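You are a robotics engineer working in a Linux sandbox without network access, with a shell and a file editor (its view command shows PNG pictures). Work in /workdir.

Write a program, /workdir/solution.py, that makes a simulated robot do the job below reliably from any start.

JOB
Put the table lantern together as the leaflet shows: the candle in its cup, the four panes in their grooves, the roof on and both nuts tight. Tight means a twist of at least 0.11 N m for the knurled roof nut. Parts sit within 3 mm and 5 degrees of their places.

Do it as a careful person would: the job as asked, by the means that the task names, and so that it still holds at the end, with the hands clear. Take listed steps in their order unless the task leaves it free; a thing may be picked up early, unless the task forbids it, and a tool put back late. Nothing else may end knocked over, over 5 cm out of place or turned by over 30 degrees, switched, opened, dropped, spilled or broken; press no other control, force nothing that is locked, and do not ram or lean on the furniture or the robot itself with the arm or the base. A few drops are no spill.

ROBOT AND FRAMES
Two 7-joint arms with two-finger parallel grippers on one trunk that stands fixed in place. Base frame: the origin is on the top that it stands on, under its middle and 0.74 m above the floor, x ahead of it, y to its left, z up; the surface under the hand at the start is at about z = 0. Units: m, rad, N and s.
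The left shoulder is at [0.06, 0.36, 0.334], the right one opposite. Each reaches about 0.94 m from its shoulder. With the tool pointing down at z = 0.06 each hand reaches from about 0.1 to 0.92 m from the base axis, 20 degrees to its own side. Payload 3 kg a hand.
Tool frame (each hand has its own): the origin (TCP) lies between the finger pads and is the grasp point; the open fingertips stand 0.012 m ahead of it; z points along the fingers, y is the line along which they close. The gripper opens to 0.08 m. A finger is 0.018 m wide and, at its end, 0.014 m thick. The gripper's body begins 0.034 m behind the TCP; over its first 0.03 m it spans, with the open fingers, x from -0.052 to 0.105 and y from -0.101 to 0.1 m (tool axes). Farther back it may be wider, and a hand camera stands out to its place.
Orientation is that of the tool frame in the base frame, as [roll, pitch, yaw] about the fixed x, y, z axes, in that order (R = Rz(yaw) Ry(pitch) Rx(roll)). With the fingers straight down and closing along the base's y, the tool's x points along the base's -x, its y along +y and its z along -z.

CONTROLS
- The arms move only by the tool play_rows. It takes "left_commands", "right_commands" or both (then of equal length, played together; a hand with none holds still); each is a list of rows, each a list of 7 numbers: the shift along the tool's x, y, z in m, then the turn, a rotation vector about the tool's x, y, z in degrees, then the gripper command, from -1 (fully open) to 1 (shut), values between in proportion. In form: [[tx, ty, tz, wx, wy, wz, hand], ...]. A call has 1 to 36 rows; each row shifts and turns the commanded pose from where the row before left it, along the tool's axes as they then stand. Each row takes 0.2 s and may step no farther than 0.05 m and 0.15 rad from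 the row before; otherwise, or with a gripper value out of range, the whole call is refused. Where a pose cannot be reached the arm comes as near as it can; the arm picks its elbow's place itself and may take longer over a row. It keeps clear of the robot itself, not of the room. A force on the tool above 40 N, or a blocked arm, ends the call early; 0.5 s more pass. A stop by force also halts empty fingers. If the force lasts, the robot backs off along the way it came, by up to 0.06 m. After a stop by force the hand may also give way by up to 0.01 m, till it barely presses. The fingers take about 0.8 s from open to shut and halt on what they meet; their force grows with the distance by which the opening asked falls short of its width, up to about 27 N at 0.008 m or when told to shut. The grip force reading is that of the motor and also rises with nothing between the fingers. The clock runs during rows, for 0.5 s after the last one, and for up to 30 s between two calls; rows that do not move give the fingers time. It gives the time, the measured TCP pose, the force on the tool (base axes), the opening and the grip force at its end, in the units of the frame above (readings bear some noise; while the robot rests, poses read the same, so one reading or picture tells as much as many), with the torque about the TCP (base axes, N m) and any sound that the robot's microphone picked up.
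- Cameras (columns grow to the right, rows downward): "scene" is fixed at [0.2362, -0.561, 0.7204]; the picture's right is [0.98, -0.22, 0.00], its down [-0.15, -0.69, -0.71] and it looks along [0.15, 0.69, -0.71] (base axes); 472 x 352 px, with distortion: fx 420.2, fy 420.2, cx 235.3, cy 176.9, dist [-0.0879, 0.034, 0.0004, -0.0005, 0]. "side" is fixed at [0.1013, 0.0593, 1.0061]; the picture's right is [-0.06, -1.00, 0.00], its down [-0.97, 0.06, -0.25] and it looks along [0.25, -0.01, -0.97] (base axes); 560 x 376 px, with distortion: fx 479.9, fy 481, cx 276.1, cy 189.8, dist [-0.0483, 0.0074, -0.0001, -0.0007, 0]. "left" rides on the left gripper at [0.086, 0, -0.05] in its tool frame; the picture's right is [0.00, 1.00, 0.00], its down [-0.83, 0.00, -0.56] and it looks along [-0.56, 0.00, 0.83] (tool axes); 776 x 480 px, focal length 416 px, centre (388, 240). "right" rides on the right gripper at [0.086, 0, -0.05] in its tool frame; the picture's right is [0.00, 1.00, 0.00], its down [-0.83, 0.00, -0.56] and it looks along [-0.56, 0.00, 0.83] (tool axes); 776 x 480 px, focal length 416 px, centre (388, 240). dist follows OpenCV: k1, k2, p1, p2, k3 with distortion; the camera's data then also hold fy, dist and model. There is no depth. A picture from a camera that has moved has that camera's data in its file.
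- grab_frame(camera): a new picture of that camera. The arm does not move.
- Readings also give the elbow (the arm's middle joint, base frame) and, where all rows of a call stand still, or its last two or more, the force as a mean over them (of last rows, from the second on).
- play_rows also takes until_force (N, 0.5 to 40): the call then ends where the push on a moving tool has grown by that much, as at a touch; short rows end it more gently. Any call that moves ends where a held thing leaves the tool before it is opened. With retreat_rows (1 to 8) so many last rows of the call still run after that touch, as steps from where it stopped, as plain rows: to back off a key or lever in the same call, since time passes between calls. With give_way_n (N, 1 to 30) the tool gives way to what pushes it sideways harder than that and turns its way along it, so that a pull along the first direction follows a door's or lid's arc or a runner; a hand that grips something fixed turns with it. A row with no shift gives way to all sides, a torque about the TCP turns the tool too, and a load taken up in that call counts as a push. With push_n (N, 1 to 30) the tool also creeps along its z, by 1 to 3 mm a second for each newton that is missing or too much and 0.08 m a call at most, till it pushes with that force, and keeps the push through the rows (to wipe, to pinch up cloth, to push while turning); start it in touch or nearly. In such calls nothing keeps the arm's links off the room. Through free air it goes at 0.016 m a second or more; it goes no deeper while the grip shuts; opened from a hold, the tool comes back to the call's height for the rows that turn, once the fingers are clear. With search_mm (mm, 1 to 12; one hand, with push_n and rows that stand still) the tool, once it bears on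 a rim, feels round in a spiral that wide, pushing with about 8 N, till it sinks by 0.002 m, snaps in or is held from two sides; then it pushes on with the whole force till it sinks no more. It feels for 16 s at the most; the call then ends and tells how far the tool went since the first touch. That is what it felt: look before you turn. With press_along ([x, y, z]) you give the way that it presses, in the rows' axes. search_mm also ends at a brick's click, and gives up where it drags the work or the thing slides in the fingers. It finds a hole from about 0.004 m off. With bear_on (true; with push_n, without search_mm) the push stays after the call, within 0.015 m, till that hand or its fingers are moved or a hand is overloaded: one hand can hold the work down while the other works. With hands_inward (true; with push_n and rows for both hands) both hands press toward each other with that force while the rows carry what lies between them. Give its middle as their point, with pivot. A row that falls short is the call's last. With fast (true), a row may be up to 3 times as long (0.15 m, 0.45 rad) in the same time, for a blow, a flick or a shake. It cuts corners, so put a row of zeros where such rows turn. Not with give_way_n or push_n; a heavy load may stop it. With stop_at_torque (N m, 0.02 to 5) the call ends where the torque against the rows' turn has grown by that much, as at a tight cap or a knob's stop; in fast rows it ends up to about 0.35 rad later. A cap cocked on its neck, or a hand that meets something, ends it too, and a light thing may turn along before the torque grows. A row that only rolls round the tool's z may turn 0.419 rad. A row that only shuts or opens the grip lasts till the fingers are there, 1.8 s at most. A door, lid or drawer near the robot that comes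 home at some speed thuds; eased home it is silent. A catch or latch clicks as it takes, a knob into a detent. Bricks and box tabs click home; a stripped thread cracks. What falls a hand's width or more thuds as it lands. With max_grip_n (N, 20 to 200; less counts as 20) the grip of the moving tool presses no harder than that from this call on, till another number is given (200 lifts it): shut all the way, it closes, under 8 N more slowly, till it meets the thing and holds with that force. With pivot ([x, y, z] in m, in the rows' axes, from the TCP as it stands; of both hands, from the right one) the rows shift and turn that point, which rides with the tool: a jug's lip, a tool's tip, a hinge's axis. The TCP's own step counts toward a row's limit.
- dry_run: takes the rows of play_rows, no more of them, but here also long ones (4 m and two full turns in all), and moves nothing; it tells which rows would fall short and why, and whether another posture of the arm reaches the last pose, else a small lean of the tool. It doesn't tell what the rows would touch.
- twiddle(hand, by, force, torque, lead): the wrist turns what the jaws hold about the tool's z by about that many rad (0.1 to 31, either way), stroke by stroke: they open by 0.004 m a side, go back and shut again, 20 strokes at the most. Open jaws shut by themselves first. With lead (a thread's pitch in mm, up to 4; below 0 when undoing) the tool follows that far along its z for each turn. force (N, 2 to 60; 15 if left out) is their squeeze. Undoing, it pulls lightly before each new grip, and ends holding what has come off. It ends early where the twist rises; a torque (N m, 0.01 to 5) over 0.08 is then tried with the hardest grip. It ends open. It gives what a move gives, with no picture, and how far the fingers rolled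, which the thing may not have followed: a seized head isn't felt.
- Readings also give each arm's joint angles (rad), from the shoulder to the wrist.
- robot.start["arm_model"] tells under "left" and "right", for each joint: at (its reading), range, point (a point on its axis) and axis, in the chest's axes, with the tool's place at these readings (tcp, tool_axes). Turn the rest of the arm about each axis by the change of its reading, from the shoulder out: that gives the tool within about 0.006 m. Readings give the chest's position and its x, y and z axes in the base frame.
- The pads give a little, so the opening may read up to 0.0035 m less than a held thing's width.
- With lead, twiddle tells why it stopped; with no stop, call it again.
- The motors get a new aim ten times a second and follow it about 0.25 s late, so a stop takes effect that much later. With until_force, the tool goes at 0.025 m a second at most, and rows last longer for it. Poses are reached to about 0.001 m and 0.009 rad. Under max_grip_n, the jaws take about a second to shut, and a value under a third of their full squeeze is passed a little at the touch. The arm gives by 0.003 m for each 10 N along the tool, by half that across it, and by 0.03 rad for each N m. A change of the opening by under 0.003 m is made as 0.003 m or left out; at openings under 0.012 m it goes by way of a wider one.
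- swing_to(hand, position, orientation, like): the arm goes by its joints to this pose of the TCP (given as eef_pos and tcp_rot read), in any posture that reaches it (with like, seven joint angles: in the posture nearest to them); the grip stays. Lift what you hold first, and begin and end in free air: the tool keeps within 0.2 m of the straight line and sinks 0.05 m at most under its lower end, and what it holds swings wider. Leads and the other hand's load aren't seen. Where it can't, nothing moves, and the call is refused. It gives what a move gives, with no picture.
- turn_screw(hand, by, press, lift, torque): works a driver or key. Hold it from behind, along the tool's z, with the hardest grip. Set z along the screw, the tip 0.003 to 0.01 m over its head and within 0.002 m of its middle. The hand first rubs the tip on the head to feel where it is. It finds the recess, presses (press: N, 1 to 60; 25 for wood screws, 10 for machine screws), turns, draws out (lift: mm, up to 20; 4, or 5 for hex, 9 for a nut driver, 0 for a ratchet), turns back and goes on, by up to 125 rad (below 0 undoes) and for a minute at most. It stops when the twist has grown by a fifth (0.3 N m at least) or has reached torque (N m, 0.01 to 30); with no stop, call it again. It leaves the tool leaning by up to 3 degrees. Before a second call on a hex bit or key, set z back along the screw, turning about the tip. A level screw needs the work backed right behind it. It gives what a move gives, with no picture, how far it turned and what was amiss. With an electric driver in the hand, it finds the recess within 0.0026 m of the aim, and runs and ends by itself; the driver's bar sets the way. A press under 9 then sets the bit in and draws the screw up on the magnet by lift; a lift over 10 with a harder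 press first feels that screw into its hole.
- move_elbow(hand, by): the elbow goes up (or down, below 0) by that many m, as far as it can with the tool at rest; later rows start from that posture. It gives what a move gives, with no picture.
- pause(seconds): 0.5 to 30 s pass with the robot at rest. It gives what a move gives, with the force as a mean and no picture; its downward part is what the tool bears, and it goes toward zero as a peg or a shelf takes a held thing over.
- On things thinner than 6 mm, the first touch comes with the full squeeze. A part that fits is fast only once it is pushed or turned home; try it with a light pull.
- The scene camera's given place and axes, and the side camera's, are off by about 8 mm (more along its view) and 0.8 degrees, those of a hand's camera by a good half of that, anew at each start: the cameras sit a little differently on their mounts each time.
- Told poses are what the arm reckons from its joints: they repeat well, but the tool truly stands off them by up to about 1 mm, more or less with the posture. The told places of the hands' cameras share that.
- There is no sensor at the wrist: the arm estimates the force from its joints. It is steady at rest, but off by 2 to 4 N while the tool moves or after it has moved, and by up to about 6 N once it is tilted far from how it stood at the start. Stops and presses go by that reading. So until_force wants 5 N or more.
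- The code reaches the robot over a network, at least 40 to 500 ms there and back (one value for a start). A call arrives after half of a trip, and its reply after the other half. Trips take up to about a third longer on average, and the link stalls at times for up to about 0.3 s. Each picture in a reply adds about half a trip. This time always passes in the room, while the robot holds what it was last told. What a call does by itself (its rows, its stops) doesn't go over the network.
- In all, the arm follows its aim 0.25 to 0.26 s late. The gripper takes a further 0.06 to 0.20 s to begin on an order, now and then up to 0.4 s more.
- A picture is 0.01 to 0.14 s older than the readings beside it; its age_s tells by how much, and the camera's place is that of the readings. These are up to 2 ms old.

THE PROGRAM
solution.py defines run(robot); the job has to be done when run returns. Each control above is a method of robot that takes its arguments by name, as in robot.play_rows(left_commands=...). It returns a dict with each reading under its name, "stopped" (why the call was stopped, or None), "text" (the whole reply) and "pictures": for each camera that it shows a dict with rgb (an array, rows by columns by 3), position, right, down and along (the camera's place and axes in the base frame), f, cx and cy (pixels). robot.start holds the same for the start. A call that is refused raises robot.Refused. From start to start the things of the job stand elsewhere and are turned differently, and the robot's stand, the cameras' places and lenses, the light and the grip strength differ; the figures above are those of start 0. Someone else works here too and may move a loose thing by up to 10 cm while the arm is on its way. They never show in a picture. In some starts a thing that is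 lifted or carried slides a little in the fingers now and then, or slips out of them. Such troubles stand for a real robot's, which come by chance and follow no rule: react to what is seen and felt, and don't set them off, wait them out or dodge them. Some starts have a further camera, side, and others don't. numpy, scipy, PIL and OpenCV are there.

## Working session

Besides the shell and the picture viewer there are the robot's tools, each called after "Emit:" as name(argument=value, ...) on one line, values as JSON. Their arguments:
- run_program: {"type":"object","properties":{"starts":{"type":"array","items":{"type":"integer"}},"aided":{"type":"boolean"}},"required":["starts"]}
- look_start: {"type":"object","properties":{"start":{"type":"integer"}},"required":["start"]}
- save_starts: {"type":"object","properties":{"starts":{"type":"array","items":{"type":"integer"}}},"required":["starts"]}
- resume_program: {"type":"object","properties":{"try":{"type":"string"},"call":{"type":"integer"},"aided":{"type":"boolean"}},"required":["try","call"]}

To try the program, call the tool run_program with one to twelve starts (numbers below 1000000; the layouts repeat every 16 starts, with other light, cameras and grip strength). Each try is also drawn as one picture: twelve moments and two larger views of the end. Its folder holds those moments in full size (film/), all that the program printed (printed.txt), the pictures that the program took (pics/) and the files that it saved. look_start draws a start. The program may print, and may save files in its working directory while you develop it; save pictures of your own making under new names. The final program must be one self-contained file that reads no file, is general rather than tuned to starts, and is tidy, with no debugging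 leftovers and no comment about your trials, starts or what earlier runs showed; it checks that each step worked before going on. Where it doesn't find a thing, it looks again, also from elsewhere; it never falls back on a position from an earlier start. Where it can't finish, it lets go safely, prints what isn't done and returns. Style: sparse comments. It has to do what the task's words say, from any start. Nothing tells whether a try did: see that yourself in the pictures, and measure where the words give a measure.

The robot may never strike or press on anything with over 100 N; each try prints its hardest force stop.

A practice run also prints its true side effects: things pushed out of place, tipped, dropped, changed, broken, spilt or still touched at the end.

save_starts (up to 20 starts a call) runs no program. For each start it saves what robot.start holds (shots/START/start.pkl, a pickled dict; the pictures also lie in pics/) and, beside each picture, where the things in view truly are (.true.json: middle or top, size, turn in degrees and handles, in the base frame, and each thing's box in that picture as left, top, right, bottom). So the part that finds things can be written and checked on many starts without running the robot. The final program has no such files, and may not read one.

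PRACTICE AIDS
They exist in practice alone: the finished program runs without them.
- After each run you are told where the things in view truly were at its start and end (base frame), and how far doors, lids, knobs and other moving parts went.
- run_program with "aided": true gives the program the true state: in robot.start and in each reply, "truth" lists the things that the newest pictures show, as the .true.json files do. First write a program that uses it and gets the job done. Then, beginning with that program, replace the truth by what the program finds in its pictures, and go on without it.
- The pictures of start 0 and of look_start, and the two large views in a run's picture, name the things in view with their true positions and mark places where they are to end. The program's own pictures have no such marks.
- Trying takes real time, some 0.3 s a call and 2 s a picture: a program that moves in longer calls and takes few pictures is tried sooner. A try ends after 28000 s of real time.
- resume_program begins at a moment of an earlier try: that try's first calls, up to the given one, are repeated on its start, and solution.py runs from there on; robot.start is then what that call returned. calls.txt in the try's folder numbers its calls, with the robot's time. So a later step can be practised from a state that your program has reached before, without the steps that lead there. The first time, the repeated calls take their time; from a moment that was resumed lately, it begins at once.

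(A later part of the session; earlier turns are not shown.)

```bash
cd /workdir && cat dev/p2*.py
```

```text
# ------------------------------------------------------------------ vision

class Shot:
    """A hand camera's picture, with the tool pose and the opening it was taken at."""

    def __init__(self, hand, picture, tool, opening, mounts, table=None):
        self.hand, self.tool, self.opening, self.mounts = hand, tool, opening, mounts
        self.f, self.centre = picture["f"], np.array([picture["cx"], picture["cy"]]) - 0.5
        rgb = np.asarray(picture["rgb"], np.float32)
        self.size = np.array(rgb.shape[1::-1])
        self.table = table_colour(rgb) if table is None else table
        self.rgb = cv2.GaussianBlur(rgb / self.table, (0, 0), 0.6)

    @property
    def camera(self):
        return self.tool @ self.mounts[self.hand]

    def project(self, P):
        C = apply(inv(self.camera), P)
        return self.f * C[..., :2] / np.maximum(C[..., 2:], 1e-3) + self.centre

    def rays(self, uv):
        d = np.concatenate([(uv - self.centre) / self.f, np.ones_like(uv[..., :1])], -1)
        return d @ self.camera[:3, :3].T

    def on_plane(self, uv, z):
        d, eye = self.rays(np.asarray(uv, float)), self.camera[:3, 3]
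        return eye + d * ((z - eye[2]) / d[..., 2:])

    def inside(self, uv, margin=0):
        return np.all((uv >= margin) & (uv <= self.size - 1 - margin), axis=-1)

    def sample(self, uv, image=None):
        grid = uv.reshape(-1, uv.shape[-2], 2).astype(np.float32)
        image = self.rgb if image is None else image
        out = cv2.remap(image, grid, None, cv2.INTER_LINEAR, borderMode=cv2.BORDER_REPLICATE)
        return out.reshape(uv.shape[:-1] + image.shape[2:])

    def hits(self, uv, bodies):
        """Depth and material of what each pixel shows, among the bodies and the fingers."""
        d = self.rays(uv)
        depth, stuff = np.full(len(d), np.inf), np.zeros(len(d), int)
        for shape, T in [*bodies, (finger_shape(self.opening), self.tool)]:
            t = shape.cast(apply(inv(T), self.camera[:3, 3]), d @ T[:3, :3])
            k, t = t.argmin(1), t.min(1)
            nearer = t < depth
            depth[nearer], stuff[nearer] = t[nearer], shape.stuff[k[nearer]]
        return depth, stuff


def table_colour(rgb):
    """Median colour of the light wood, by which pictures are balanced."""
    px = rgb[::6, ::6].reshape(-1, 3) + 1
    r, g, b = px.T
    wood = (g > 45) & (g / r > 0.72) & (g / r < 1.03) & (b / g > 0.55) & (b / g < 0.93)
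    return np.median(px[wood] if wood.sum() > 50 else px, axis=0)


def outline(shot, shape, T, others, step):
    """Points of the shape that the shot should show on a border between two materials."""
    eye = apply(inv(T), shot.camera[:3, 3])
    index, unit, along = shape.edges(eye, step * norm(eye - shape.centre.mean(0)) / shot.f)
    P = shape.centre[index] + shape.half[index] * unit
    W = apply(T, P)
    uv = shot.project(W)
    depth = apply(inv(shot.camera), W)[:, 2]
    tangent = shot.project(W + 1e-4 * along @ T[:3, :3].T) - uv
    keep = (shot.inside(uv, 5) & (depth > 0.02) & (norm(tangent) * depth > 0.1e-4 * shot.f)
            & (shape.stuff[index] != UNKNOWN))
    index, unit, P, uv, depth, tangent = (a[keep] for a in (index, unit, P, uv, depth, tangent))
    normal = tangent[:, ::-1] * (1, -1) / norm(tangent)[:, None]
    own = shape.stuff[index]
    bodies = [(shape, T), *others]
    (d0, s0), (d1, s1) = (shot.hits(uv + k * normal, bodies) for k in (-0.7, 0.7))
    flip = s1 == own
    normal[flip] *= -1
    d_in, s_in = np.where(flip, d1, d0), np.where(flip, s1, s0)
    d_out, s_out = np.where(flip, d0, d1), np.where(flip, s0, s1)
    s_far = shot.hits(uv + 3.5 * normal, bodies)[1]
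    keep = ((s_in == own) & (s_out != own) & (s_far == s_out) & (s_out != UNKNOWN)
            & (d_in > depth - 0.006) & (d_out > depth - 0.003))
    return dict(index=index[keep], unit=unit[keep], P=P[keep], uv=uv[keep],
                normal=normal[keep], own=own[keep], behind=s_out[keep])


def find_edges(shot, pts, reach):
    """Offset of the picture's edge from each outline point along its normal; NaN for none."""
    if not len(pts["uv"]):
        return np.zeros(0)
    s = np.arange(-reach - 2.5, reach + 2.6, 0.5)
    n = pts["normal"][:, None]
    line = pts["uv"][:, None] + s[:, None] * n
    side = n[..., ::-1] * (1, -1)
    rgb = sum(shot.sample(line + k * side) for k in (-1.2, 0, 1.2)) / 3
    value = np.einsum("nsc,nc->ns", rgb, TELLS[pts["own"]])
    drop = value[:, :-4] - value[:, 4:]
    s = s[2:-2]
    peak = (drop[:, 1:-1] >= drop[:, :-2]) & (drop[:, 1:-1] > drop[:, 2:])
    within = value[:, :-6] > LEVEL[pts["own"], None]
    score = np.where(peak & within, np.minimum(drop[:, 1:-1], 0.45), 0)
    k = (score * np.exp(-0.5 * (s[1:-1] / reach) ** 2)).argmax(1)
    i = np.arange(len(k))
    a, b, c = drop[i, k], drop[i, k + 1], drop[i, k + 2]
    offset = s[k + 1] + 0.25 * (a - c) / np.minimum(a - 2 * b + c, -1e-6)
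    return np.where(score[i, k] > CONTRAST[pts["own"]], offset, np.nan)


def slopes(shot, W, normal):
    """How an outline point's offset changes with a twist of the camera, in its own axes."""
    C = apply(inv(shot.camera), W)
    g = np.column_stack([normal, -(normal * C[:, :2]).sum(1) / C[:, 2]]) * shot.f / C[:, 2:]
    return np.hstack([g, np.cross(C, g)])


def adjoint(T):
    R, p = T[:3, :3], T[:3, 3]
    return np.block([[R, np.cross(p, R.T).T], [np.zeros((3, 3)), R]])


STANDING = (0.05, 0.05, 0, 0, 0, 0.3)


def fit(shots, shape, T, freedom=STANDING, others=(), reach=8, mount=False, pivot=None):
    """Move the shape, within its freedom, onto the pictures' edges; with mount, the camera too.

    The freedom is along and about the axes of the pivot, or else the shape's own.
    Returns the pose and the share of its outline that lies on an edge.
    """
    prior = (np.r_[freedom, np.repeat([0.005, 0.012], 3) * mount] + 1e-7) ** -2
    about = np.eye(4) if pivot is None else inv(T) @ pivot
    moved, good, count = np.zeros(12), 0, 0
    for r in [reach, *np.geomspace(reach, 2, 5), 2]:
        H, g, good, count = np.diag(prior), -prior * moved, 0, 0
        for shot in shots:
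            pts = outline(shot, shape, T, others, 5)
            offset = find_edges(shot, pts, r)
            seen = ~np.isnan(offset)
            G = slopes(shot, apply(T, pts["P"][seen]), pts["normal"][seen])
            J = np.hstack([G @ adjoint(inv(shot.camera) @ T @ about), -G])
            e = offset[seen]
            w = 1 / (1 + (e / (0.4 * r)) ** 2) ** 2 / (0.5 * r) ** 2
            H, g = H + J.T @ (J * w[:, None]), g + J.T @ (w * e)
            good, count = good + (np.abs(e) < 1.3).sum(), count + len(offset)
        step = np.linalg.solve(H, g)
        moved += step
        T = T @ about @ twist(step[:6]) @ inv(about)
        if mount:
            shots[0].mounts[shots[0].hand] = shots[0].mounts[shots[0].hand] @ twist(step[6:])
    return T, good / max(count, 15)


def ramp(x, a, b):
    return np.clip((x - a) / (b - a), 0, 1)


def likeness(shot, stuff):
    """Per pixel, from 0 to 1: how much it looks like the material."""
    r, g, b = shot.rgb.transpose(2, 0, 1) + 0.02
    if stuff == BLACK:
        return ramp(r + g, 1.0, 0.7) * ramp(b / r, 0.55, 0.8)
    if stuff == WAX:
        return ramp(b / (r + g), 0.53, 0.58) * ramp(g, 0.6, 0.85)
    if stuff == BRASS:
        return ramp(b / r, 0.72, 0.56) * ramp(g / r, 0.55, 0.72) * ramp(r, 0.3, 0.5)
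    return ramp(g / r, 0.88, 0.76) * ramp(r, 0.3, 0.5) * ramp(b / r, 0.85, 0.7)


def unhidden(shot, others):
    """Quarter-size mask of the pixels that show neither the fingers nor the other bodies."""
    w, h = shot.size // 4
    pixels = np.stack(np.meshgrid(np.arange(w), np.arange(h)), -1).reshape(-1, 2) * 4 + 1.5
    hidden = np.isfinite(shot.hits(pixels, others)[0]).reshape(h, w)
    return (~ndimage.binary_dilation(hidden)).astype(np.float32)


def seen_as(shots, masks, stuff, P):
    """Likeness at points (rows by columns by 3), averaged over the shots that show them."""
    total, count = np.zeros(P.shape[:2], np.float32), np.zeros(P.shape[:2], np.float32)
    for shot, mask in zip(shots, masks):
        uv = shot.project(P)
        shown = shot.inside(uv) * shot.sample((uv - 1.5) / 4, mask)
        total += shown * shot.sample(uv, likeness(shot, stuff))
        count += shown
    return total / np.maximum(count, 0.5)


def disc(stuff, z, inner, outer):
    return [(stuff, z, 1, lambda u, v: np.hypot(u, v) < inner),
            (stuff, z, -1, lambda u, v: np.abs(np.hypot(u, v) - outer) < 0.004)]


def slab(stuff, z, a, b):
    return [(stuff, z, 1, lambda u, v: np.abs(np.maximum(abs(u) - a, abs(v) - b) + 0.012) < 0.009),
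            (stuff, z, -1, lambda u, v: np.abs(np.maximum(abs(u) - a, abs(v) - b) - 0.012) < 0.006)]


def posts(u, v):
    return (np.abs(abs(u) - 0.052) < 0.006) & (np.abs(abs(v) - 0.052) < 0.006)


def strip(z, weight, shift=0.0):
    return WAX, z, weight, lambda u, v: (abs(u) < 0.205) & (np.abs(v + 0.095 - 0.64 * z - shift) < 0.007)


@dataclass
class Kind:
    """A sort of thing: its shape, its look in level slices, the turn after which it repeats,
    and the height, width and jaw opening at which it is taken."""
    name: str
    shape: Shape
    slices: list
    period: float = 0.0
    height: float = 0.0
    width: float = 0.0
    opening: float = 0.0


KINDS = {k.name: k for k in (
    Kind("frame", FRAME, slab(BLACK, 0.015, 0.064, 0.064) + [(BLACK, 0.125, 0.5, posts)], np.pi / 2),
    Kind("roof", ROOF, slab(BLACK, 0.003, 0.066, 0.066), np.pi / 2, 0.047, 0.034, 0.056),
    Kind("rack", RACK, slab(WOOD, 0.022, 0.062, 0.078), np.pi),
    Kind("cup", CUP, disc(BRASS, 0.015, 0.02, 0.034), 0, 0.024, 0.044, 0.062),
    Kind("candle", CANDLE, disc(WAX, CANDLE_HEIGHT, 0.016, 0.026), 0, 0.06, 0.036, 0.056),
    Kind("pane", PANE, [], np.pi, PANE_HEIGHT - 0.012, 0.003, 0.024),
    Kind("nut", NUT, disc(BRASS, 0.009, 0.009, 0.02), 0, 0.0155, 0.0196, 0.036),
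    Kind("leaflet", LEAFLET, [strip(0.008, 0.6), strip(0.008, -0.8, -0.018), strip(0.07, 0.2),
                              strip(0.14, 0.2)], 2 * np.pi))}


def candidates(shots, kind, others, centre=(0.35, 0.0), radius=0.65, level=0.0):
    """Standing poses where the slices fit best, with their scores."""
    cell = 0.006 if kind.name == "leaflet" else 0.003 if kind.period else 0.002
    half = 0.24 if kind.name == "leaflet" else 0.12 if kind.period else 0.04
    ticks = np.arange(-int((radius + half) / cell), int((radius + half) / cell) + 1) * cell
    X, Y = np.meshgrid(centre[0] + ticks, centre[1] + ticks)
    masks = [unhidden(shot, others) for shot in shots]
    maps = {key: seen_as(shots, masks, key[0], np.stack([X, Y, 0 * X + key[1] + level], -1))
            for key in {s[:2] for s in kind.slices}}
    x, y = np.meshgrid(*[np.arange(-int(half / cell), int(half / cell) + 1) * cell] * 2)
    best, turn = np.full(X.shape, -9.0), np.zeros(X.shape)
    for yaw in np.arange(0, kind.period + 1e-9, 3 * DEG):
        u, v = x * np.cos(yaw) + y * np.sin(yaw), y * np.cos(yaw) - x * np.sin(yaw)
        kernels = {key: np.zeros(x.shape, np.float32) for key in maps}
        for stuff, z, weight, region in kind.slices:
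            kernels[stuff, z] += weight * region(u, v) / region(u, v).sum()
        score = sum(cv2.filter2D(maps[key], -1, kernels[key]) for key in maps)
        turn[score > best] = yaw
        best = np.maximum(best, score)
    best[np.hypot(X - centre[0], Y - centre[1]) > radius] = -9
    peaks = np.argwhere((best == ndimage.maximum_filter(best, int(half / 2 / cell) * 2 + 1))
                        & (best > 0.25))
    peaks = sorted(map(tuple, peaks), key=lambda p: -best[p])[:5]
    return [(flat(X[p], Y[p], turn[p]), best[p]) for p in peaks]


def studs_shown(shots, T):
    """How much brass the shots show at the places of the frame's studs."""
    P = apply(T, [[(s, s, STUD_TOP - 0.005) for s in (-STUD, STUD)]])
    return seen_as(shots, [unhidden(shot, ()) for shot in shots], BRASS, P).mean()


def holes_shown(shots, T):
    """How much lighter than the plate around them the shots show the places of the roof's holes."""
    a = np.arange(12) * np.pi / 6
    rings = np.multiply.outer([0.0015, 0.0075], np.column_stack([np.cos(a), np.sin(a), 0 * a]))
    steps = []
    for shot, s in itertools.product(shots, (-STUD, STUD)):
        uv = shot.project(apply(T, rings + (s, s, ROOF_PLATE / 2)))
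        if shot.inside(uv).all() and np.isinf(shot.hits(uv[1], ())[0]).all():
            hole, plate = np.median(shot.sample(uv)[..., 0], axis=1)
            steps.append(hole - plate)
    return np.mean(steps or [0])


def search(shots, kind, others, **area):
    """Poses of the things of this kind that the shots show, the surest first."""
    found = []
    for T, score in candidates(shots, kind, others, **area):
        share = 1
        if kind.name != "leaflet":
            T, share = fit(shots, kind.shape, T, others=others)
        dbg('     cand', kind.name, T[:3, 3] * 1000, round(heading(T) / DEG, 1), round(score, 2), round(share, 2))
        if share > 0.4 and score * share > 0.3:
            found.append((score * share, T))
    return [T for _, T in sorted(found, key=lambda f: -f[0])]


def pane_corner(shot, T, top):
    """Row at which the near edge of a pane that is seen edge-on ends, or None."""
    corner = np.array([-PANE_WIDTH / 2, 0, PANE_HEIGHT * top])
    at, inner = shot.project(apply(T, [corner, corner + (0, 0, 0.01 - 0.02 * top)]))
    out = (at - inner) / norm(at - inner)
    s = np.arange(-60, 45, 0.5)
    line = at + s[:, None] * out
    rgb = shot.sample(np.stack([line + k * out[::-1] * (1, -1) for k in (-1.5, 0, 1.5)])).mean(0)
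    step = norm(rgb[6:] - rgb[:-6])
    peak = (step == ndimage.maximum_filter1d(step, 9)) & (step > 0.15)
    k = (np.minimum(step, 0.35) * peak * np.exp(-0.5 * (s[3:-3] / 30) ** 2)).argmax()
    return line[k + 3, 1] if peak[k] else None


def pane_in_hand(shot, T, slid):
    """Pose of a gripped pane within its plane, from the ends of its near edge."""
    seen = fit([shot], PANE, T, (0, 0.002, 0, 0.02, 0, 0.02), reach=6)[0]
    dbg('     lateral', (inv(T) @ seen)[:3, 3] * 1000, rotvec(inv(T) @ seen) / DEG)
    grip = pose(shot.tool[:3, 3], T[:3, :3])
    freedom = (0.0007, 0, 0.004, 0, 0.06, 0) if slid else (0.003, 0, 0, 0, 0, 0)
    H, g = np.diag(np.add(freedom, 1e-7) ** -2), np.zeros(6)
    for top in (0, 1) if slid else (1,):
        row = pane_corner(shot, seen, top)
        if row is not None:
            P = apply(T, [[-PANE_WIDTH / 2, 0, PANE_HEIGHT * top]])
            J = (slopes(shot, P, np.array([[0.0, 1.0]])) @ adjoint(inv(shot.camera) @ grip))[0]
            dbg('     corner', top, round(row - shot.project(P)[0, 1], 1))
            H, g = H + np.outer(J, J), g + J * (row - shot.project(P)[0, 1])
    return grip @ twist(np.linalg.solve(H, g)) @ inv(grip) @ T
```

```bash
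cd /workdir && cat dev/p4*.py dev/p5*.py
```

```text
# -------------------------------------------------------------------- arms

DOWN = np.diag([-1.0, 1.0, -1.0])


def down(x, y, z, yaw):
    """Tool pose with the fingers straight down and the camera looking along the heading yaw."""
    return pose((x, y, z), rot((0, 0, yaw)) @ DOWN)


def raised(T, dz):
    return pose((0, 0, dz)) @ T


class Setback(Exception):
    """A step didn't work."""


class Chain:
    """Kinematics of one arm, for many postures at once."""

    def __init__(self, model, chest):
        self.at, self.limits = np.array(model["at"]), np.array(model["range"])
        self.points = apply(chest, model["point"])
        self.axes = np.array(model["axis"]) @ chest[:3, :3].T
        self.axes /= norm(self.axes)[:, None]
        self.tool = chest @ pose(model["tcp"], Rotation.from_matrix(
            np.array(model["tool_axes"]).T).as_matrix())
        self.shoulder = self.points[0]

    def forward(self, q):
        """Tool poses, and each joint's point and axis."""
        T = np.tile(np.eye(4), (len(q), 1, 1))
        points, axes = [], []
        for p, a, turn in zip(self.points, self.axes, (q - self.at).T):
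            points.append(T[:, :3, :3] @ p + T[:, :3, 3])
            axes.append(T[:, :3, :3] @ a)
            R = rot(turn[:, None] * a)
            T[:, :3, 3] = points[-1] - (T[:, :3, :3] @ R) @ p
            T[:, :3, :3] = T[:, :3, :3] @ R
        return T @ self.tool, np.stack(points, 1), np.stack(axes, 1)

    def solve(self, targets):
        """Elbow-up postures for the tool poses, and how awkward they are (inf: out of reach)."""
        targets = np.array(targets).reshape(-1, 4, 4)
        seeds = np.array([[0, -0.1, 0, 2.2, -0.25, 0.9, 0], [0, -0.1, 0, 2.2, 0.25, 0.9, 0]])
        goal = np.repeat(targets, len(seeds), axis=0)
        d = goal[:, :3, 3] - self.shoulder
        q = np.tile(seeds, (len(targets), 1))
        q[:, 0] += np.arctan2(d[:, 1], d[:, 0]) * self.axes[0, 2]
        T, _, axes = self.forward(q)
        x, want = T[:, :3, 0], goal[:, :3, 0]
        q[:, 6] = np.arctan2((np.cross(x, want) * axes[:, 6]).sum(1), (x * want).sum(1))
        low, high = self.limits.T
        ease = np.array([0, 0, 1.0, 0, 0.5, 0, 0])
        for i in range(60):
            q[:, 6] = wrap(q[:, 6] - self.limits[6].mean()) + self.limits[6].mean()
            T, points, axes = self.forward(q)
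            error = np.hstack([goal[:, :3, 3] - T[:, :3, 3], 0.3 * Rotation.from_matrix(
                goal[:, :3, :3] @ T[:, :3, :3].transpose(0, 2, 1)).as_rotvec()])
            J = np.concatenate([np.cross(axes, T[:, None, :3, 3] - points), 0.3 * axes], 2)
            beyond = q - np.clip(q, low + 0.16, high - 0.16)
            soft = (ease + 200 * (beyond != 0) * (np.arange(7) < 6)) * (1e-4 if i < 50 else 0)
            pull = np.where(beyond != 0, beyond, q) * soft
            H = J @ J.transpose(0, 2, 1) + (soft + 3e-4)[:, :, None] * np.eye(7)
            step = np.linalg.solve(H, J @ error[..., None] - pull[..., None])[..., 0]
            q += step / np.maximum(1, np.abs(step).max(1) / 0.25)[:, None]
        margin = np.minimum(q - low, high - q).min(1)
        cost = q ** 2 @ ease + 8 * np.maximum(0, 0.4 - margin) ** 2 + np.maximum(0, 1.4 - q[:, 3])
        cost[(norm(error) > 5e-4) | (margin < 0.01)] = np.inf
        best = cost.reshape(len(targets), -1).argmin(1) + len(seeds) * np.arange(len(targets))
        return q[best], cost[best]


def camera_pose(picture):
    axes = np.column_stack([picture[k] for k in ("right", "down", "along")])
    return pose(picture["position"], Rotation.from_matrix(axes).as_matrix())


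class Arms:
    """The robot's controls in terms of poses in the base frame."""

    def __init__(self, robot):
        self.robot, self.now = robot, robot.start
        chest = pose(self.now["chest position"], np.array(self.now["chest axes"]).T)
        self.chain = {h: Chain(self.now["arm_model"][h], chest) for h in HANDS}
        self.aim = {h: self.tool(h) for h in HANDS}
        self.grip = dict.fromkeys(HANDS, -1.0)
        self.told = {h: inv(self.tool(h)) @ camera_pose(self.now["pictures"][h]) for h in HANDS}
        self.mounts = {h: self.told[h].copy() for h in HANDS}

    def tool(self, hand):
        return pose(self.now[hand + "_eef_pos"],
                    Rotation.from_euler("xyz", self.now[hand + "_tcp_rot"]).as_matrix())

    def joints(self, hand):
        return np.array(self.now[hand + "_joint angles"])

    def opening(self, hand):
        return self.now[hand + "_opening"]

    def force(self, hand):
        return np.array(self.now[hand + "_contact_force"])

    def call(self, control, **arguments):
        try:
            self.now = getattr(self.robot, control)(**arguments)
        except self.robot.Refused as refusal:
            raise Setback(f"{control} was refused: {refusal}") from None
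        return self.now["stopped"]

    def rows(self, hand, goals, step, turn):
        rows, A = [], self.aim[hand]
        for B in goals:
            shift, spin = B[:3, 3] - A[:3, 3], rotvec(inv(A) @ B)
            n = int(max(norm(shift) / step, norm(spin) / turn)) + 1
            for i in range(n):
                local = shift @ A[:3, :3] @ rot(spin * i / n) / n
                rows.append([float(v) for v in (*local, *(spin / n / DEG), self.grip[hand])])
            A = B
        return rows

    def move(self, hand, *goals, step=0.03, turn=0.12, **options):
        """Straight lines through the goals; returns why it was stopped, if it was."""
        rows = self.rows(hand, goals, step, turn)
        for i in range(0, len(rows), 36):
            stopped = self.call("play_rows", **{hand + "_commands": rows[i:i + 36]}, **options)
            if stopped:
                break
        distance, angle = gap(self.tool(hand), goals[-1])
        arrived = not stopped and distance < 0.004 and angle < 0.03
        self.aim[hand] = goals[-1] if arrived else self.tool(hand)
        return stopped or (None if arrived else "fell short")

    def go(self, hand, *goals, **options):
        stopped = self.move(hand, *goals, **options)
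        if stopped:
            raise Setback(f"the {hand} arm stopped: {stopped}")

    def reaches(self, hand, *goals):
        rows = self.rows(hand, goals, 0.25, 1.0)
        return "fall short" not in self.robot.dry_run(**{hand + "_commands": rows})["text"]

    def swing(self, hand, goal, like=None):
        """Go by the joints; long ways in halves."""
        chain = self.chain[hand]
        if like is None:
            (like,), (cost,) = chain.solve(goal)
            if np.isinf(cost):
                raise Setback(f"a place is out of the {hand} arm's reach")
        half = (self.joints(hand) + like) / 2
        between, middle = chain.forward(half[None])[0][0], (self.aim[hand] + goal)[:3, 3] / 2
        if norm(between[:3, 3] - middle) > 0.15:
            self.swing(hand, raised(between, max(0, middle[2] - between[2, 3])), half)
        stopped = self.call(
            "swing_to", hand=hand, position=goal[:3, 3].tolist(), like=like.tolist(),
            orientation=Rotation.from_matrix(goal[:3, :3]).as_euler("xyz").tolist())
        self.aim[hand] = self.tool(hand) if stopped else goal
        if stopped:
            raise Setback(f"the {hand} arm stopped: {stopped}")

    def jaws(self, hand, opening, **options):
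        self.grip[hand] = float(np.clip(1 - opening / 0.04, -1, 1))
        row = [0.0] * 6 + [self.grip[hand]]
        self.call("play_rows", **{hand + "_commands": [row] * 2}, **options)
        return self.opening(hand)

    def look(self, hand):
        picture = self.robot.grab_frame(camera=hand)["pictures"][hand]
        tool = camera_pose(picture) @ inv(self.told[hand])
        return Shot(hand, picture, tool, self.opening(hand), self.mounts)

    def viewpoint(self, hand, target, yaw, pitch, distance):
        """Tool pose whose camera looks at the target, pitched down by that angle."""
        along = np.array([np.cos(yaw) * np.cos(pitch), np.sin(yaw) * np.cos(pitch), -np.sin(pitch)])
        right = np.array([-np.sin(yaw), np.cos(yaw), 0])
        axes = np.column_stack([right, np.cross(along, right), along])
        return pose(target - distance * along, axes) @ inv(self.told[hand])



# ---------------------------------------------------------------- planning

TRAVEL = 0.32
SIDE = {"left": 1, "right": -1}


@dataclass(eq=False)
class Thing:
    """A thing and its pose, which is relative to the frame or the rack where it sits in one."""
    kind: Kind
    local: np.ndarray
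    on: "Thing" = None

    @property
    def T(self):
        return self.on.T @ self.local if self.on else self.local

    @property
    def body(self):
        return self.kind.shape, self.T


def cloud(bodies):
    return np.vstack([np.zeros((0, 3))] + [apply(T, shape.points) for shape, T in bodies])


def clearance(tool, wrist, opening, points):
    """How near the hand and the wrist come to the points."""
    y = opening / 2
    # Columns along the fingers, in the tool frame: middle, half widths, front end.
    columns = [(0, 0, 0.023, 0.103, -0.034), (0, 0, 0.03, 0.098, -0.07), (0.0275, 0, 0.0795, 0.017, -0.043),
               (0, 0, 0.046, 0.026, -0.102), (0, -0.026, 0.038, 0.068, -0.102)]
    for s in (-1, 1):
        columns += [(0, s * (y + 0.0075), 0.011, 0.0075, 0.012), (0, s * (y + 0.014), 0.014, 0.014, -0.012)]
    P = apply(inv(tool), points)
    P = P[(norm(P[:, :2]) < 0.22) & (P[:, 2] < 0.05)]
    outside = [np.column_stack([np.abs(P[:, :2] - c[:2]) - c[2:4], P[:, 2] - c[4]]) for c in columns]
    Q = P - apply(inv(tool), wrist)
    outside.append(np.column_stack([norm(Q[:, :2]) - 0.085, Q[:, 2] - 0.06]))
    return min((norm(np.maximum(0, d)) + np.minimum(0, d.max(1))).min(initial=0.04) for d in outside)


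def tipped(tool, angle):
    return tool @ pose(R=rot((0, angle, 0)))


def above(tool):
    return raised(tool, TRAVEL - tool[2, 3])


def facing(tool):
    return np.arctan2(-tool[0, 1], tool[1, 1])


def grasps(thing):
    """Tool poses that take the thing from above, some leaning about the line the jaws close on."""
    if thing.kind.name == "pane":
        ways = itertools.product((0, 180), (0, 12), (0, 0.007))
    else:
        ways = itertools.product(range(0, 360, 15), (0, -10, 10, -20, 20, 33), (0,))
    return [tipped(thing.T @ down(0, 0, thing.kind.height + rise + min(abs(lean) * 0.00013, 0.003), turn * DEG),
                   lean * DEG) for turn, lean, rise in ways]


def grip_on(thing, tool):
    """The thing's pose in the frame of the tool that grips it; all but the roof face as the tool does."""
    T = thing.T if thing.kind.name == "roof" else flat(*thing.T[:2, 3], facing(tool), thing.T[2, 3])
    held = inv(tool) @ T
    held[1, 3] = 0
    return held


QUARTERS = np.arange(4) * np.pi / 2
NUT_RISE = 0.0053
# Per kind its seats in the frame, and per seat the ways in which the part may face.
SEATS = {
    "cup": [[flat(0, 0, a, FLOOR) for a in QUARTERS]],
    "candle": [[flat(0, 0, a, FLOOR + CUP_FLOOR) for a in QUARTERS]],
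    "pane": [[flat(0, 0, a) @ flat(0, GROOVE, b, FLOOR) for b in QUARTERS[::2]] for a in QUARTERS],
    "roof": [[flat(0, 0, a, POST_TOP) for a in QUARTERS[::2]]],
    "nut": [[flat(0, 0, a) @ flat(-STUD, -STUD, b * DEG, POST_TOP + ROOF_PLATE + NUT_RISE)
             for b in (15, 45, 75)] for a in QUARTERS[::2]]}
# How far each part travels from its first possible touch to its seat.
ENTRY = {"cup": 0.007, "candle": CUP_HEIGHT - CUP_FLOOR, "pane": POST_TOP - FLOOR,
         "roof": STUD_TOP - POST_TOP, "nut": 0.005}
```

```bash
cd /workdir && cat dev/p6*.py
```

```text
# ------------------------------------------------------------------- scene

COUNT = {"frame": 1, "leaflet": 1, "rack": 1, "roof": 1, "candle": 1, "cup": 1, "nut": 2}
VIEWS = (((0.2, 0.12, 0, 92, 0.55), (0.36, 0.12, 0, 82, 0.62)),
         ((0.2, 0.24, -50, 88, 0.5), (0.42, 0.26, 0, 85, 0.5), (0.42, -0.02, -30, 85, 0.5),
          (0.14, 0.04, -110, 80, 0.5)))


class Scene:
    """What stands where, as the hands' cameras show it."""

    def __init__(self, robot):
        self.arms = Arms(robot)
        self.things = []
        self.frame = self.hand = self.load = None

    def named(self, name):
        return [thing for thing in self.things if thing.kind.name == name]

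    def seated(self, name):
        return [thing for thing in self.named(name) if thing.on is self.frame]

    def loose(self, name):
        return [thing for thing in self.named(name) if thing.on is not self.frame]

    def bodies(self, *without):
        return ROBOT + [thing.body for thing in self.things if thing not in without]

    def hiding(self, *without):
        """All that may hide a thing in the working hand's picture."""
        carried = [(self.load.kind.shape, self.arms.tool(self.hand) @ self.load.local)] if self.load else []
        return self.bodies(*without) + carried

    def park(self, hand, bearing=0.0):
        """Raise the arm out of the way, with the narrow side of its shoulder turned to that bearing."""
        chain = self.arms.chain[hand]
        turn = np.clip(bearing, -1.3, 1.3) * chain.axes[0, 2]
        q = np.array([turn, -0.35, -turn, 0.8, 0, 1.3, 0])
        if np.abs(self.arms.joints(hand) - q).max() > 0.15:
            self.arms.swing(hand, chain.forward(q[None])[0][0], q)

    def use(self, hand, tool=None):
        """Make room for this hand, also at that pose."""
        other = HANDS[hand == "left"]
        d = np.array([1, 0]) if tool is None else (tool[:3, 3] - self.arms.chain[other].shoulder)[:2]
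        if norm(d) < 0.28:
            x, y = d - tool[:2, 1] * np.clip(d @ tool[:2, 1], -0.1, 0.1)
            self.park(other, np.arctan2(y, x))
        elif self.hand == other:
            self.park(other)
        self.hand = hand

    def overview(self, hand, views):
        self.use(hand)
        shots = []
        for x, y, yaw, pitch, distance in views:
            target = np.array([x, y * SIDE[hand], 0])
            tool = self.arms.viewpoint(hand, target, yaw * SIDE[hand] * DEG, pitch * DEG, distance)
            try:
                self.arms.swing(hand, tool)
            except Setback as setback:
                dbg('view', setback)
                continue
            shots.append(self.arms.look(hand))
        return shots

    def calibrate(self, hand, overview):
        """Find the frame, and the camera's place on its mount by turning the hand over it."""
        arms = self.arms
        for T in search(overview, KINDS["frame"], ROBOT)[:1]:
            yaws = wrap(heading(T), np.pi / 2) - SIDE[hand] * np.array([0, 80, 160, 220]) * DEG
            arms.swing(hand, down(*T[:2, 3], TRAVEL, yaws[0]))
            shots = []
            for yaw in yaws:
                arms.go(hand, down(*T[:2, 3], 0.22, yaw), turn=0.14)
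                shots.append(arms.look(hand))
            arms.go(hand, above(arms.aim[hand]))
            T = fit(shots, FRAME, T, reach=24, mount=True)[0]
            T = max((T, T @ flat(0, 0, np.pi / 2)), key=lambda T: studs_shown(shots, T))
            T, share = fit(shots + overview, FRAME, T, reach=5, mount=True)
            dbg('calibrated', hand, T[:3, 3] * 1000, heading(T) / DEG, share, arms.mounts[hand][:3, 3] * 1000, [round(studs_shown(shots, T @ flat(0, 0, a)), 2) for a in (0, np.pi / 2)])
            if share > 0.7:
                self.frame = Thing(KINDS["frame"], T)
                return True
            arms.mounts[hand] = arms.told[hand].copy()
        return False

    def survey(self):
        for hand in HANDS:
            self.arms.go(hand, raised(self.arms.aim[hand], max(0.02, 0.4 - self.arms.aim[hand][2, 3])))
            self.park(hand)
        shots = []
        for hand in HANDS:
            for views in VIEWS * 2:
                overview = self.overview(hand, views)
                if self.calibrate(hand, overview):
                    break
            else:
                raise Setback("the frame wasn't found")
            shots += overview
        self.things = [self.frame]
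        self.discover(shots)

    def discover(self, shots):
        """Add the things that are missing, where the shots show them."""
        for name, count in COUNT.items():
            missing = count - len(self.named(name))
            for T in search(shots, KINDS[name], self.bodies())[:missing] if missing else ():
                thing = Thing(KINDS[name], T)
                self.things.append(thing)
                dbg('found', name, T[:3, 3] * 1000, round(heading(T) / DEG, 1))
                if name == "rack":
                    self.things += [Thing(KINDS["pane"], pose((0, y, SLOT_FLOOR)), thing)
                                    for y in SLOTS[len(self.seated("pane")):]]

    def find(self, name):
        for views in VIEWS:
            for hand in sorted(HANDS, key=lambda hand: hand != self.hand):
                if not self.loose(name):
                    self.discover(self.overview(hand, views))
        if not self.loose(name):
            raise Setback(f"no {name} was found")

    def track(self, thing, shots):
        """Fit a standing thing anew, around its place if it was moved; tells whether it is there."""
        kind, before = thing.kind, thing.local
        covered = thing is self.frame and bool(self.seated("roof"))

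        def places():
            yield before
            others = self.hiding(thing, *(part for part in self.things if part.on is thing))
            for T, _ in candidates(shots, KINDS["roof"] if covered else kind, others,
                                   before[:2, 3], 0.13, POST_TOP * covered):
                turn = wrap(heading(T) - heading(before), kind.period) if kind.period else 0
                yield flat(*T[:2, 3], heading(before) + turn)

        for thing.local in places():
            T, share = fit(shots, kind.shape, thing.local, others=self.hiding(thing), reach=10)
            dbg('track', kind.name, T[:3, 3] * 1000, round(heading(T) / DEG, 2), 'moved', (T[:3, 3] - before[:3, 3]) * 1000, round(share, 2))
            if share > 0.5:
                thing.local = T
                return True
        thing.local = before
        return False

    def watch(self, shots, target):
        """Bring the target and its neighbours up to date; tells whether the target is there."""
        there = self.track(target, shots)
        for thing in self.things:
            if thing is not target and not thing.on and gap(thing.T, target.T)[0] < 0.25:
                offsets = np.concatenate([find_edges(shot, outline(shot, *thing.body, self.hiding(thing), 3), 4)
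                                          for shot in shots])
                if len(offsets) > 25 and np.isfinite(offsets).mean() < 0.3:
                    self.track(thing, shots)
        return there
```

```bash
cd /workdir && cat dev/p7*.py; cat dev/rep.py; cat show.sh
```

```text
# --------------------------------------------------------------------- job

STEPS = (("cup", 1), ("candle", 1), ("pane", 4), ("roof", 1), ("nut", 2))
NUDGES = np.array([(0, 0), (0, 0), (1.2, 0), (-1.2, 0), (0, 1.2), (0, -1.2), (2.4, 0), (-2.4, 0)]) * MM
REGRIP = 8
STROKE, PITCH, RUN_DOWN = np.pi / 4, 0.001, 24
TIGHT = 0.11


class Job(Scene):
    def __init__(self, robot):
        super().__init__(robot)
        self.shunned, self.tight, self.strokes = [], [], Counter()
        self.taken = self.seat = None

    def effort(self, hand, tools, opening, without=()):
        """How awkward it is to lower the hand to each of the poses (inf: it can't be done)."""
        chain = self.arms.chain[hand]
        q, cost = chain.solve([*tools, *map(above, tools)])
        cost = cost.reshape(2, -1).sum(0) + 4 * np.abs([tool[2, 0] for tool in tools])
        places = np.unique([tool[:2, 3].round(2) for tool in tools], axis=0)
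        things, own = (P[norm(P[:, None, :2] - places).min(1) < 0.3] for P in (
            cloud(thing.body for thing in self.things if thing not in without), cloud(ROBOT)))
        wrists = chain.forward(q)[1][:, 5]
        for i in np.flatnonzero(np.isfinite(cost)):
            room, own_room = (clearance(tools[i], wrists[i], opening, P) for P in (things, own))
            cost[i] += 3 * (1 - min(room, own_room) / 0.04) ** 3 if room > 0.002 else np.inf
            cost[i] += 3 * (own_room < 0.003)
            cost[i] += sum(weight for who, tool, weight in self.shunned
                           if who == hand and np.less(gap(tools[i], tool), (0.005, 0.15)).all())
        return cost

    def free_seats(self, name):
        return [seat for seat in SEATS[name]
                if all(gap(seat[0], part.local)[0] > 0.02 for part in self.seated(name))]

    def seating(self, hand, kind, holds):
        """Effort of seating a part: per way of holding it, per free seat, per way of facing."""
        seats = self.free_seats(kind.name)
        tools = [self.frame.T @ S @ inv(held) for held in holds for seat in seats for S in seat]
        return self.effort(hand, tools, kind.width + 0.008).reshape(len(holds), len(seats), -1)

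    def plan(self, things):
        """The next thing, hand, grasp and seat, chosen so that the others stay feasible."""
        kind, seats, best = things[0].kind, self.free_seats(things[0].kind.name), {}
        pane = kind.name == "pane"
        for hand, thing in itertools.product(HANDS, things):
            tools = grasps(thing)
            taking = self.effort(hand, tools, kind.opening, [*things, thing.on] if pane else [thing])
            taking += [150 * (tool[2, 3] - tools[0][2, 3]) + 0.8 * (hand != self.hand) for tool in tools]
            holds, which = np.unique([grip_on(thing, tool).round(6) for tool in tools], axis=0, return_inverse=True)
            # What can't go straight to its seat can be set down and taken anew, except a pane.
            seating = np.minimum(self.seating(hand, kind, holds).min(2), np.inf if pane else REGRIP)
            for j, cost in enumerate(taking + seating[which.ravel()].T):
                option = min(cost.min(), 99), thing, hand, tools[cost.argmin()], seats[j]
                best[thing, j] = min(best.get((thing, j), option), option, key=lambda o: o[0])
        pairings = [[best[pair] for pair in zip(things, order)]
                    for order in itertools.permutations(range(len(seats)))]
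        option = min(min(pairings, key=lambda p: sum(o[0] for o in p)), key=lambda o: o[0])
        if option[0] == 99:
            raise Setback(f"no hand can get at the {kind.name}")
        dbg('plan', kind.name, round(option[0], 2), option[2], option[3][:3, 3] * 1000, rotvec(option[3][:3, :3] @ DOWN) / DEG)
        return option[1:]

    def hover(self, hand, tool):
        """Bring the hand to the travel height over the pose, with the camera on the spot."""
        self.use(hand, tool)
        upright = down(*tool[:2, 3], TRAVEL, facing(tool))
        poses = [tipped(upright, 12 * DEG), upright, tool @ pose((0, 0, (TRAVEL - tool[2, 3]) / tool[2, 2]))]
        cost = self.arms.chain[hand].solve(poses)[1] + (0, 0.7, 1)
        self.arms.swing(hand, poses[cost.argmin()])

    def holds(self, kind):
        return abs(self.arms.opening(self.hand) - kind.width + 0.0005) < 0.002

    def sight(self, hand, tool, base):
        """Look at a standing thing from over the tool pose; it and its neighbours must have stayed."""
        views, shots, before = [tool], [], {thing: thing.T for thing in self.things}
        if self.load and self.load.kind.name == "roof":
            # The roof hides what lies straight below it.
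            views = [tool @ pose((0, y, 0)) for y in (-0.2, 0.2)]
            views = [view for view in views if view[0, 3] > 0.22
                     and np.isfinite(self.arms.chain[hand].solve(above(view))[1][0])]
        for view in views:
            self.hover(hand, view)
            shots.append(self.arms.look(hand))
        if shots and not self.watch(shots, base):
            if base is not self.frame:
                self.things = [other for other in self.things if base not in (other, other.on)]
            raise Setback(f"the {base.kind.name} isn't where it was")
        for thing, T in before.items():
            if not thing.on and gap(T, thing.T)[0] > 0.012:
                raise Setback(f"the {thing.kind.name} has been moved")
        return shots

    def check_reach(self, tool, what):
        if not self.arms.reaches(self.hand, above(tool), tool):
            self.shunned.append((self.hand, tool, 10))
            raise Setback(f"the {self.hand} arm doesn't reach the {what} this way")

    def pick(self, name):
        self.find(name)
        thing, hand, grasp, self.seat = self.plan(self.loose(name))
        arms, kind, base, offset = self.arms, thing.kind, thing.on or thing, inv(thing.T) @ grasp
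        shots = self.sight(hand, grasp, base)
        arms.jaws(hand, kind.opening)
        if name == "roof" and holes_shown(shots, thing.T @ flat(0, 0, np.pi / 2)) > holes_shown(shots, thing.T):
            thing.local = thing.T @ flat(0, 0, np.pi / 2)
            return self.pick(name)
        grasp = thing.T @ offset
        self.check_reach(grasp, name)
        self.shunned.append((hand, grasp, 1.5))
        arms.go(hand, above(grasp), raised(grasp, 0.05))
        T, share = fit([arms.look(hand)], *base.body, others=self.hiding(base))
        dbg('near', base.kind.name, (T[:3, 3] - base.T[:3, 3]) * 1000, round(share, 2))
        if share < 0.3:
            raise Setback(f"the {name} isn't under the hand")
        if base is thing:
            grasp, thing.local = T @ offset, T
        arms.go(hand, raised(grasp, 0.035))
        arms.go(hand, grasp, step=0.005, until_force=10)
        arms.jaws(hand, 0)
        if not self.holds(kind):
            raise Setback(f"the jaws missed the {name}")
        held = grip_on(thing, arms.tool(hand))
        shot = arms.look(hand)
        if name == "pane":
            held = inv(shot.tool) @ pane_in_hand(shot, shot.tool @ held, slid=False)
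        else:
            T, share = fit([shot], kind.shape, shot.tool @ held, (0.002, 0.001, 0, 0, 0, 0.01), self.bodies(thing), 5)
            dbg('closed', (inv(shot.tool @ held) @ T)[:3, 3] * 1000, round(share, 2))
            held = inv(shot.tool) @ T if share > 0.5 else held
        dbg('held', held[:3, 3] * 1000)
        self.shunned.pop()
        self.things.remove(thing)
        self.load, self.taken = Thing(kind, held), thing
        arms.go(hand, raised(grasp, 0.03), step=0.01)
        self.check_grip()
        arms.go(hand, above(grasp))

    def check_grip(self):
        if not self.holds(self.load.kind):
            raise Setback(f"the {self.load.kind.name} has slipped out")

    def regard(self, shot):
        """Check that the load is still held, and follow a slide in the fingers."""
        self.check_grip()
        kind, T = self.load.kind, shot.tool @ self.load.local
        if kind.name == "pane":
            seen, share = pane_in_hand(shot, T, slid=True), 1
        else:
            freedom = {"roof": (0.002, 0, 0.003, 0, 0.05, 0.02), "nut": (0, 0, 0.003, 0, 0, 0)}
            seen, share = fit([shot], kind.shape, T, freedom.get(kind.name, (0, 0, 0.003, 0, 0.05, 0)),
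                              self.bodies(), reach=14, pivot=shot.tool)
        dbg('regard', kind.name, (inv(T) @ seen)[:3, 3] * 1000, rotvec(inv(T) @ seen) / DEG, round(share, 2))
        if np.greater(gap(T, seen), (0.0015, 2.5 * DEG)).any(): dbg('SLID')
        if kind.name == "pane" or share > 0.4 and np.greater(gap(T, seen), (0.0015, 2.5 * DEG)).any():
            self.load.local = inv(shot.tool) @ seen

    def lower(self, goal, entry):
        """Lower the load till it bears; tells whether it got to the goal."""
        arms, hand = self.arms, self.hand
        arms.go(hand, raised(goal, entry + 0.017))
        if not arms.move(hand, raised(goal, entry - 0.005), step=0.0015, until_force=8):
            arms.move(hand, raised(goal, -0.004), step=0.004, until_force=8)
        self.check_grip()
        dbg('short by', (arms.tool(hand)[:3, 3] - goal[:3, 3]) * 1000)
        return arms.tool(hand)[2, 3] - goal[2, 3] < min(entry / 2, 0.005)

    def let_go(self, local, on=None):
        arms, hand = self.arms, self.hand
        thing = Thing(self.load.kind, local, on)
        self.things.append(thing)
        self.load = None
        arms.jaws(hand, thing.kind.width + 0.012)
        arms.go(hand, raised(arms.aim[hand], 0.03), step=0.01)
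        arms.go(hand, above(arms.aim[hand]))
        return thing

    def sharpen(self, shot, seat):
        """Refine the frame's pose from nearby; for a nut, by its stud alone."""
        frame, nut = self.frame, self.load.kind.name == "nut"
        mark = flat(*seat[:2, 3]) if nut else np.eye(4)
        T, share = fit([shot], STUD_END if nut else FRAME, frame.T @ mark, (0.002, 0.002, 0, 0, 0, 0.01 * (not nut)),
                       self.hiding(frame, *self.seated("roof")), reach=12 if nut else 8)
        dbg('near frame', (T @ inv(mark) - frame.T)[:3, 3] * 1000, round(share, 2))
        if share > 0.5:
            frame.local = T @ inv(mark)

    def insert(self, base, seat, entry):
        """Put the load into a seat of the frame or the rack, feeling round where it catches."""
        arms, hand, load = self.arms, self.hand, self.load

        def goal():
            return base.T @ seat @ flat(*nudge) @ inv(load.local)

        for nudge in NUDGES:
            for shot in self.sight(hand, goal(), base):
                self.regard(shot)
            self.check_reach(goal(), f"{load.kind.name}'s seat")
            arms.go(hand, above(goal()), raised(goal(), entry + 0.018))
            shot = arms.look(hand)
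            if base is self.frame:
                self.sharpen(shot, seat)
            if load.kind.name == "pane":
                self.regard(shot)
            else: _ = load.local; self.regard(shot); load.local = _  # dbg
            if self.lower(goal(), entry):
                return self.let_go(seat, base)
            arms.look(hand)  # dbg
            arms.go(hand, above(arms.aim[hand]), step=0.02)
        self.shunned.append((hand, goal(), 4))
        raise Setback(f"the {load.kind.name} doesn't go into its seat")

    def set_down(self):
        """Put the load back in its slot, or else on a free spot of the table."""
        arms, hand, held, kind = self.arms, self.hand, self.load.local, self.load.kind
        if self.taken.on in self.named("rack"):
            seats = [self.taken.local @ flat(0, 0, a) for a in QUARTERS[::2]]
            cost = arms.chain[hand].solve([self.taken.on.T @ S @ inv(held) for S in seats])[1]
            return self.insert(self.taken.on, seats[cost.argmin()], 0.02)
        points = cloud(self.bodies())[:, :2]
        spots = np.array(list(itertools.product(np.arange(0.16, 0.48, 0.02), np.arange(-0.3, 0.31, 0.02))))
        room = np.array([norm(points - spot).min() for spot in spots]) - kind.shape.half[0, 0]
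        score = np.minimum(room, 0.08) - 0.1 * norm(spots - (0.3, 0))
        places = [flat(*spots[i], a) for i in np.argsort(-score)[:8] for a in QUARTERS]
        place = places[self.effort(hand, [T @ inv(held) for T in places], kind.opening).argmin()]
        goal = place @ inv(held)
        dbg('set down', place[:3, 3] * 1000)
        self.hover(hand, goal)
        self.check_reach(goal, "free spot")
        arms.go(hand, above(goal))
        if not self.lower(goal, 0.01):
            self.shunned.append((hand, goal, 10))
            raise Setback(f"the {kind.name} couldn't be set down")
        self.let_go(place)

    def place(self):
        kind = self.load.kind
        seats = self.free_seats(kind.name)
        cost = self.seating(self.hand, kind, [self.load.local])[0]
        j, k = np.unravel_index((cost + [[2 * (seat is not self.seat)] for seat in seats]).argmin(), cost.shape)
        dbg('seat', kind.name, seats[j][k][:3, 3] * 1000, round(heading(seats[j][k]) / DEG), round(cost[j, k], 2))
        if cost[j, k] > (14 if kind.name == "pane" else REGRIP):
            self.set_down()
        else:
            self.verify(self.insert(self.frame, seats[j][k], ENTRY[kind.name]))

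    def verify(self, part):
        shot = self.arms.look(self.hand)
        T, share = fit([shot], *part.body, (0.003, 0.003, 0, 0, 0, 0.03), self.hiding(part))
        dbg('verify', part.kind.name, (inv(part.T) @ T)[:3, 3] * 1000, round(share, 2), len(outline(shot, *part.body, self.hiding(part), 5)['uv']))

    def turn(self, axis, start, end, speed):
        """Grip the nut at one angle, turn to the other and let go; returns the twist it withstood.

        The axis is drawn to where the closed jaws feel the nut.
        """
        arms, hand = self.arms, self.hand

        def feel():
            if not self.holds(KINDS["nut"]):
                raise Setback("the jaws have lost the nut on its stud")
            tool = arms.tool(hand)
            axis[:2, 3] += 0.6 * tool[:2, 1] * (tool[:3, 1] @ (tool - axis)[:3, 3])

        if gap(arms.aim[hand], axis @ flat(0, 0, start))[1] > DEG:
            arms.go(hand, axis @ flat(0, 0, start), turn=0.4)
        arms.jaws(hand, 0)
        feel()
        arms.go(hand, axis @ flat(0, 0, end), turn=speed)
        feel()
        loaded = arms.now[hand + "_torque"][2]
        arms.jaws(hand, 0.028)
        dbg('turned', round(loaded - arms.now[hand + "_torque"][2], 2), axis[:2, 3] * 1000)
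        return loaded - arms.now[hand + "_torque"][2]

    def tighten(self, nut):
        arms = self.arms
        x, y = nut.local[:2, 3]
        local = down(x, y, POST_TOP + ROOF_PLATE + 0.0168, np.arctan2(-y, -x))
        tools = [self.frame.T @ local @ flat(0, 0, a) for a in np.linspace(-STROKE, STROKE, 5)]
        hand = min(HANDS, key=lambda hand: arms.chain[hand].solve(tools)[1].max() + (hand != self.hand))
        self.sight(hand, tools[2], self.frame)
        arms.jaws(hand, 0.03)
        axis = self.frame.T @ local
        arms.go(hand, above(axis), raised(axis, 0.025))
        sunk = min(self.strokes[nut] / 4 * PITCH, NUT_RISE)
        T, share = fit([arms.look(hand)], NUT, raised(nut.T, -sunk), (0.003, 0.003, 0, 0, 0, 0), self.hiding(nut), 12)
        dbg('near nut', (T - nut.T)[:3, 3] * 1000, round(share, 2))
        if share > 0.4:
            axis[:2, 3] = T[:2, 3]
        arms.go(hand, axis, step=0.004, until_force=10)
        for _ in range(RUN_DOWN + 10):
            self.turn(axis, -STROKE, STROKE, 0.3)
            self.strokes[nut] += 1
            if self.strokes[nut] >= RUN_DOWN:
                twists = sorted(self.turn(axis, a * DEG, (a + 9) * DEG, 0.06) for a in range(-18, 18, 9))
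                dbg('twists', np.array(twists))
                if twists[-2] > TIGHT:
                    self.turn(axis, -STROKE, STROKE, 0.3)
                    self.tight.append(nut)
                    break
        arms.go(hand, axis, turn=0.4)
        arms.look(hand)  # dbg
        arms.go(hand, raised(axis, 0.03), step=0.01)
        arms.go(hand, above(axis))
        if nut not in self.tight:
            raise Setback("the nut doesn't get tight")

    def retreat(self):
        """Back off to the travel height; what has left the fingers is expected below them."""
        arms, hand, load = self.arms, self.hand, self.load
        tool = arms.aim[hand] = arms.tool(hand)
        arms.look(hand)  # dbg
        if load and not self.holds(load.kind):
            self.load = None
            T = tool @ load.local
            self.things.append(self.taken if norm((T - self.taken.T)[:2, 3]) < 0.03 else
                               Thing(load.kind, flat(*T[:2, 3], heading(T))))
        elif not load and arms.grip[hand] == 1:
            arms.jaws(hand, arms.opening(hand) + 0.014)
        if tool[2, 3] < TRAVEL - 0.01:
            arms.move(hand, above(tool), step=0.02)

    def step(self, name):
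        if name == "nut" and len(self.tight) < len(self.seated("nut")):
            self.tighten(self.seated("nut")[-1])
        elif self.load:
            self.place()
        else:
            self.pick(name)

    def done(self, name):
        return len(self.tight if name == "nut" else self.seated(name))

    def assemble(self):
        self.survey()
        for name, count in STEPS:
            setbacks = 0
            while self.done(name) < count:
                try:
                    self.step(name)
                except Setback as setback:
                    print(setback)
                    dbg('SETBACK', setback)
                    setbacks += 1
                    self.retreat()
                    if setbacks > 7:
                        raise
        self.park(self.hand)

# key lines of a run, with the truth of the load in the tool frame
from lib import *
import re
run=sys.argv[1]; L=pickle.load(open(run+'/log.pkl','rb'))
keys=('plan','SETBACK','regard','short','verify','twists','near','track','SLID','set down','GAVE','held','closed')+tuple(sys.argv[2:])
cur=None
for l in open(run+'/debug.txt'):
    m=re.match(r'   pic (\d+)',l)
    if m: cur=int(m.group(1))
    if l.startswith(keys):
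        l=re.sub(r' +',' ',l.strip()).replace('[ ','[').replace(' ]',']').replace('np.float32','')
        if l.startswith(('regard','held')) and L[cur]['truth']:
            c=[(apply(inv(L[cur]['tool']),t['centre'])*1000,t) for t in L[cur]['truth'] if t['name'].split()[-1] in('cup','candle','pane','roof','nut')]
            if c:
                p,t=min(c,key=lambda c:norm(c[0]*(1,1,0.3))); l+=f" TRUE {p.round(1)} tilt {t['tilt']}"
        print(cur,l[:170])
#!/bin/bash
sed 's/ q \[[^]]*\]//; s/play_rows //; s/  */ /g; s/the commanded pose now lies.*//; s/np.float64//g' | grep -v '^ pic\|>> ."stopped in' | cut -c1-${1:-230}
```

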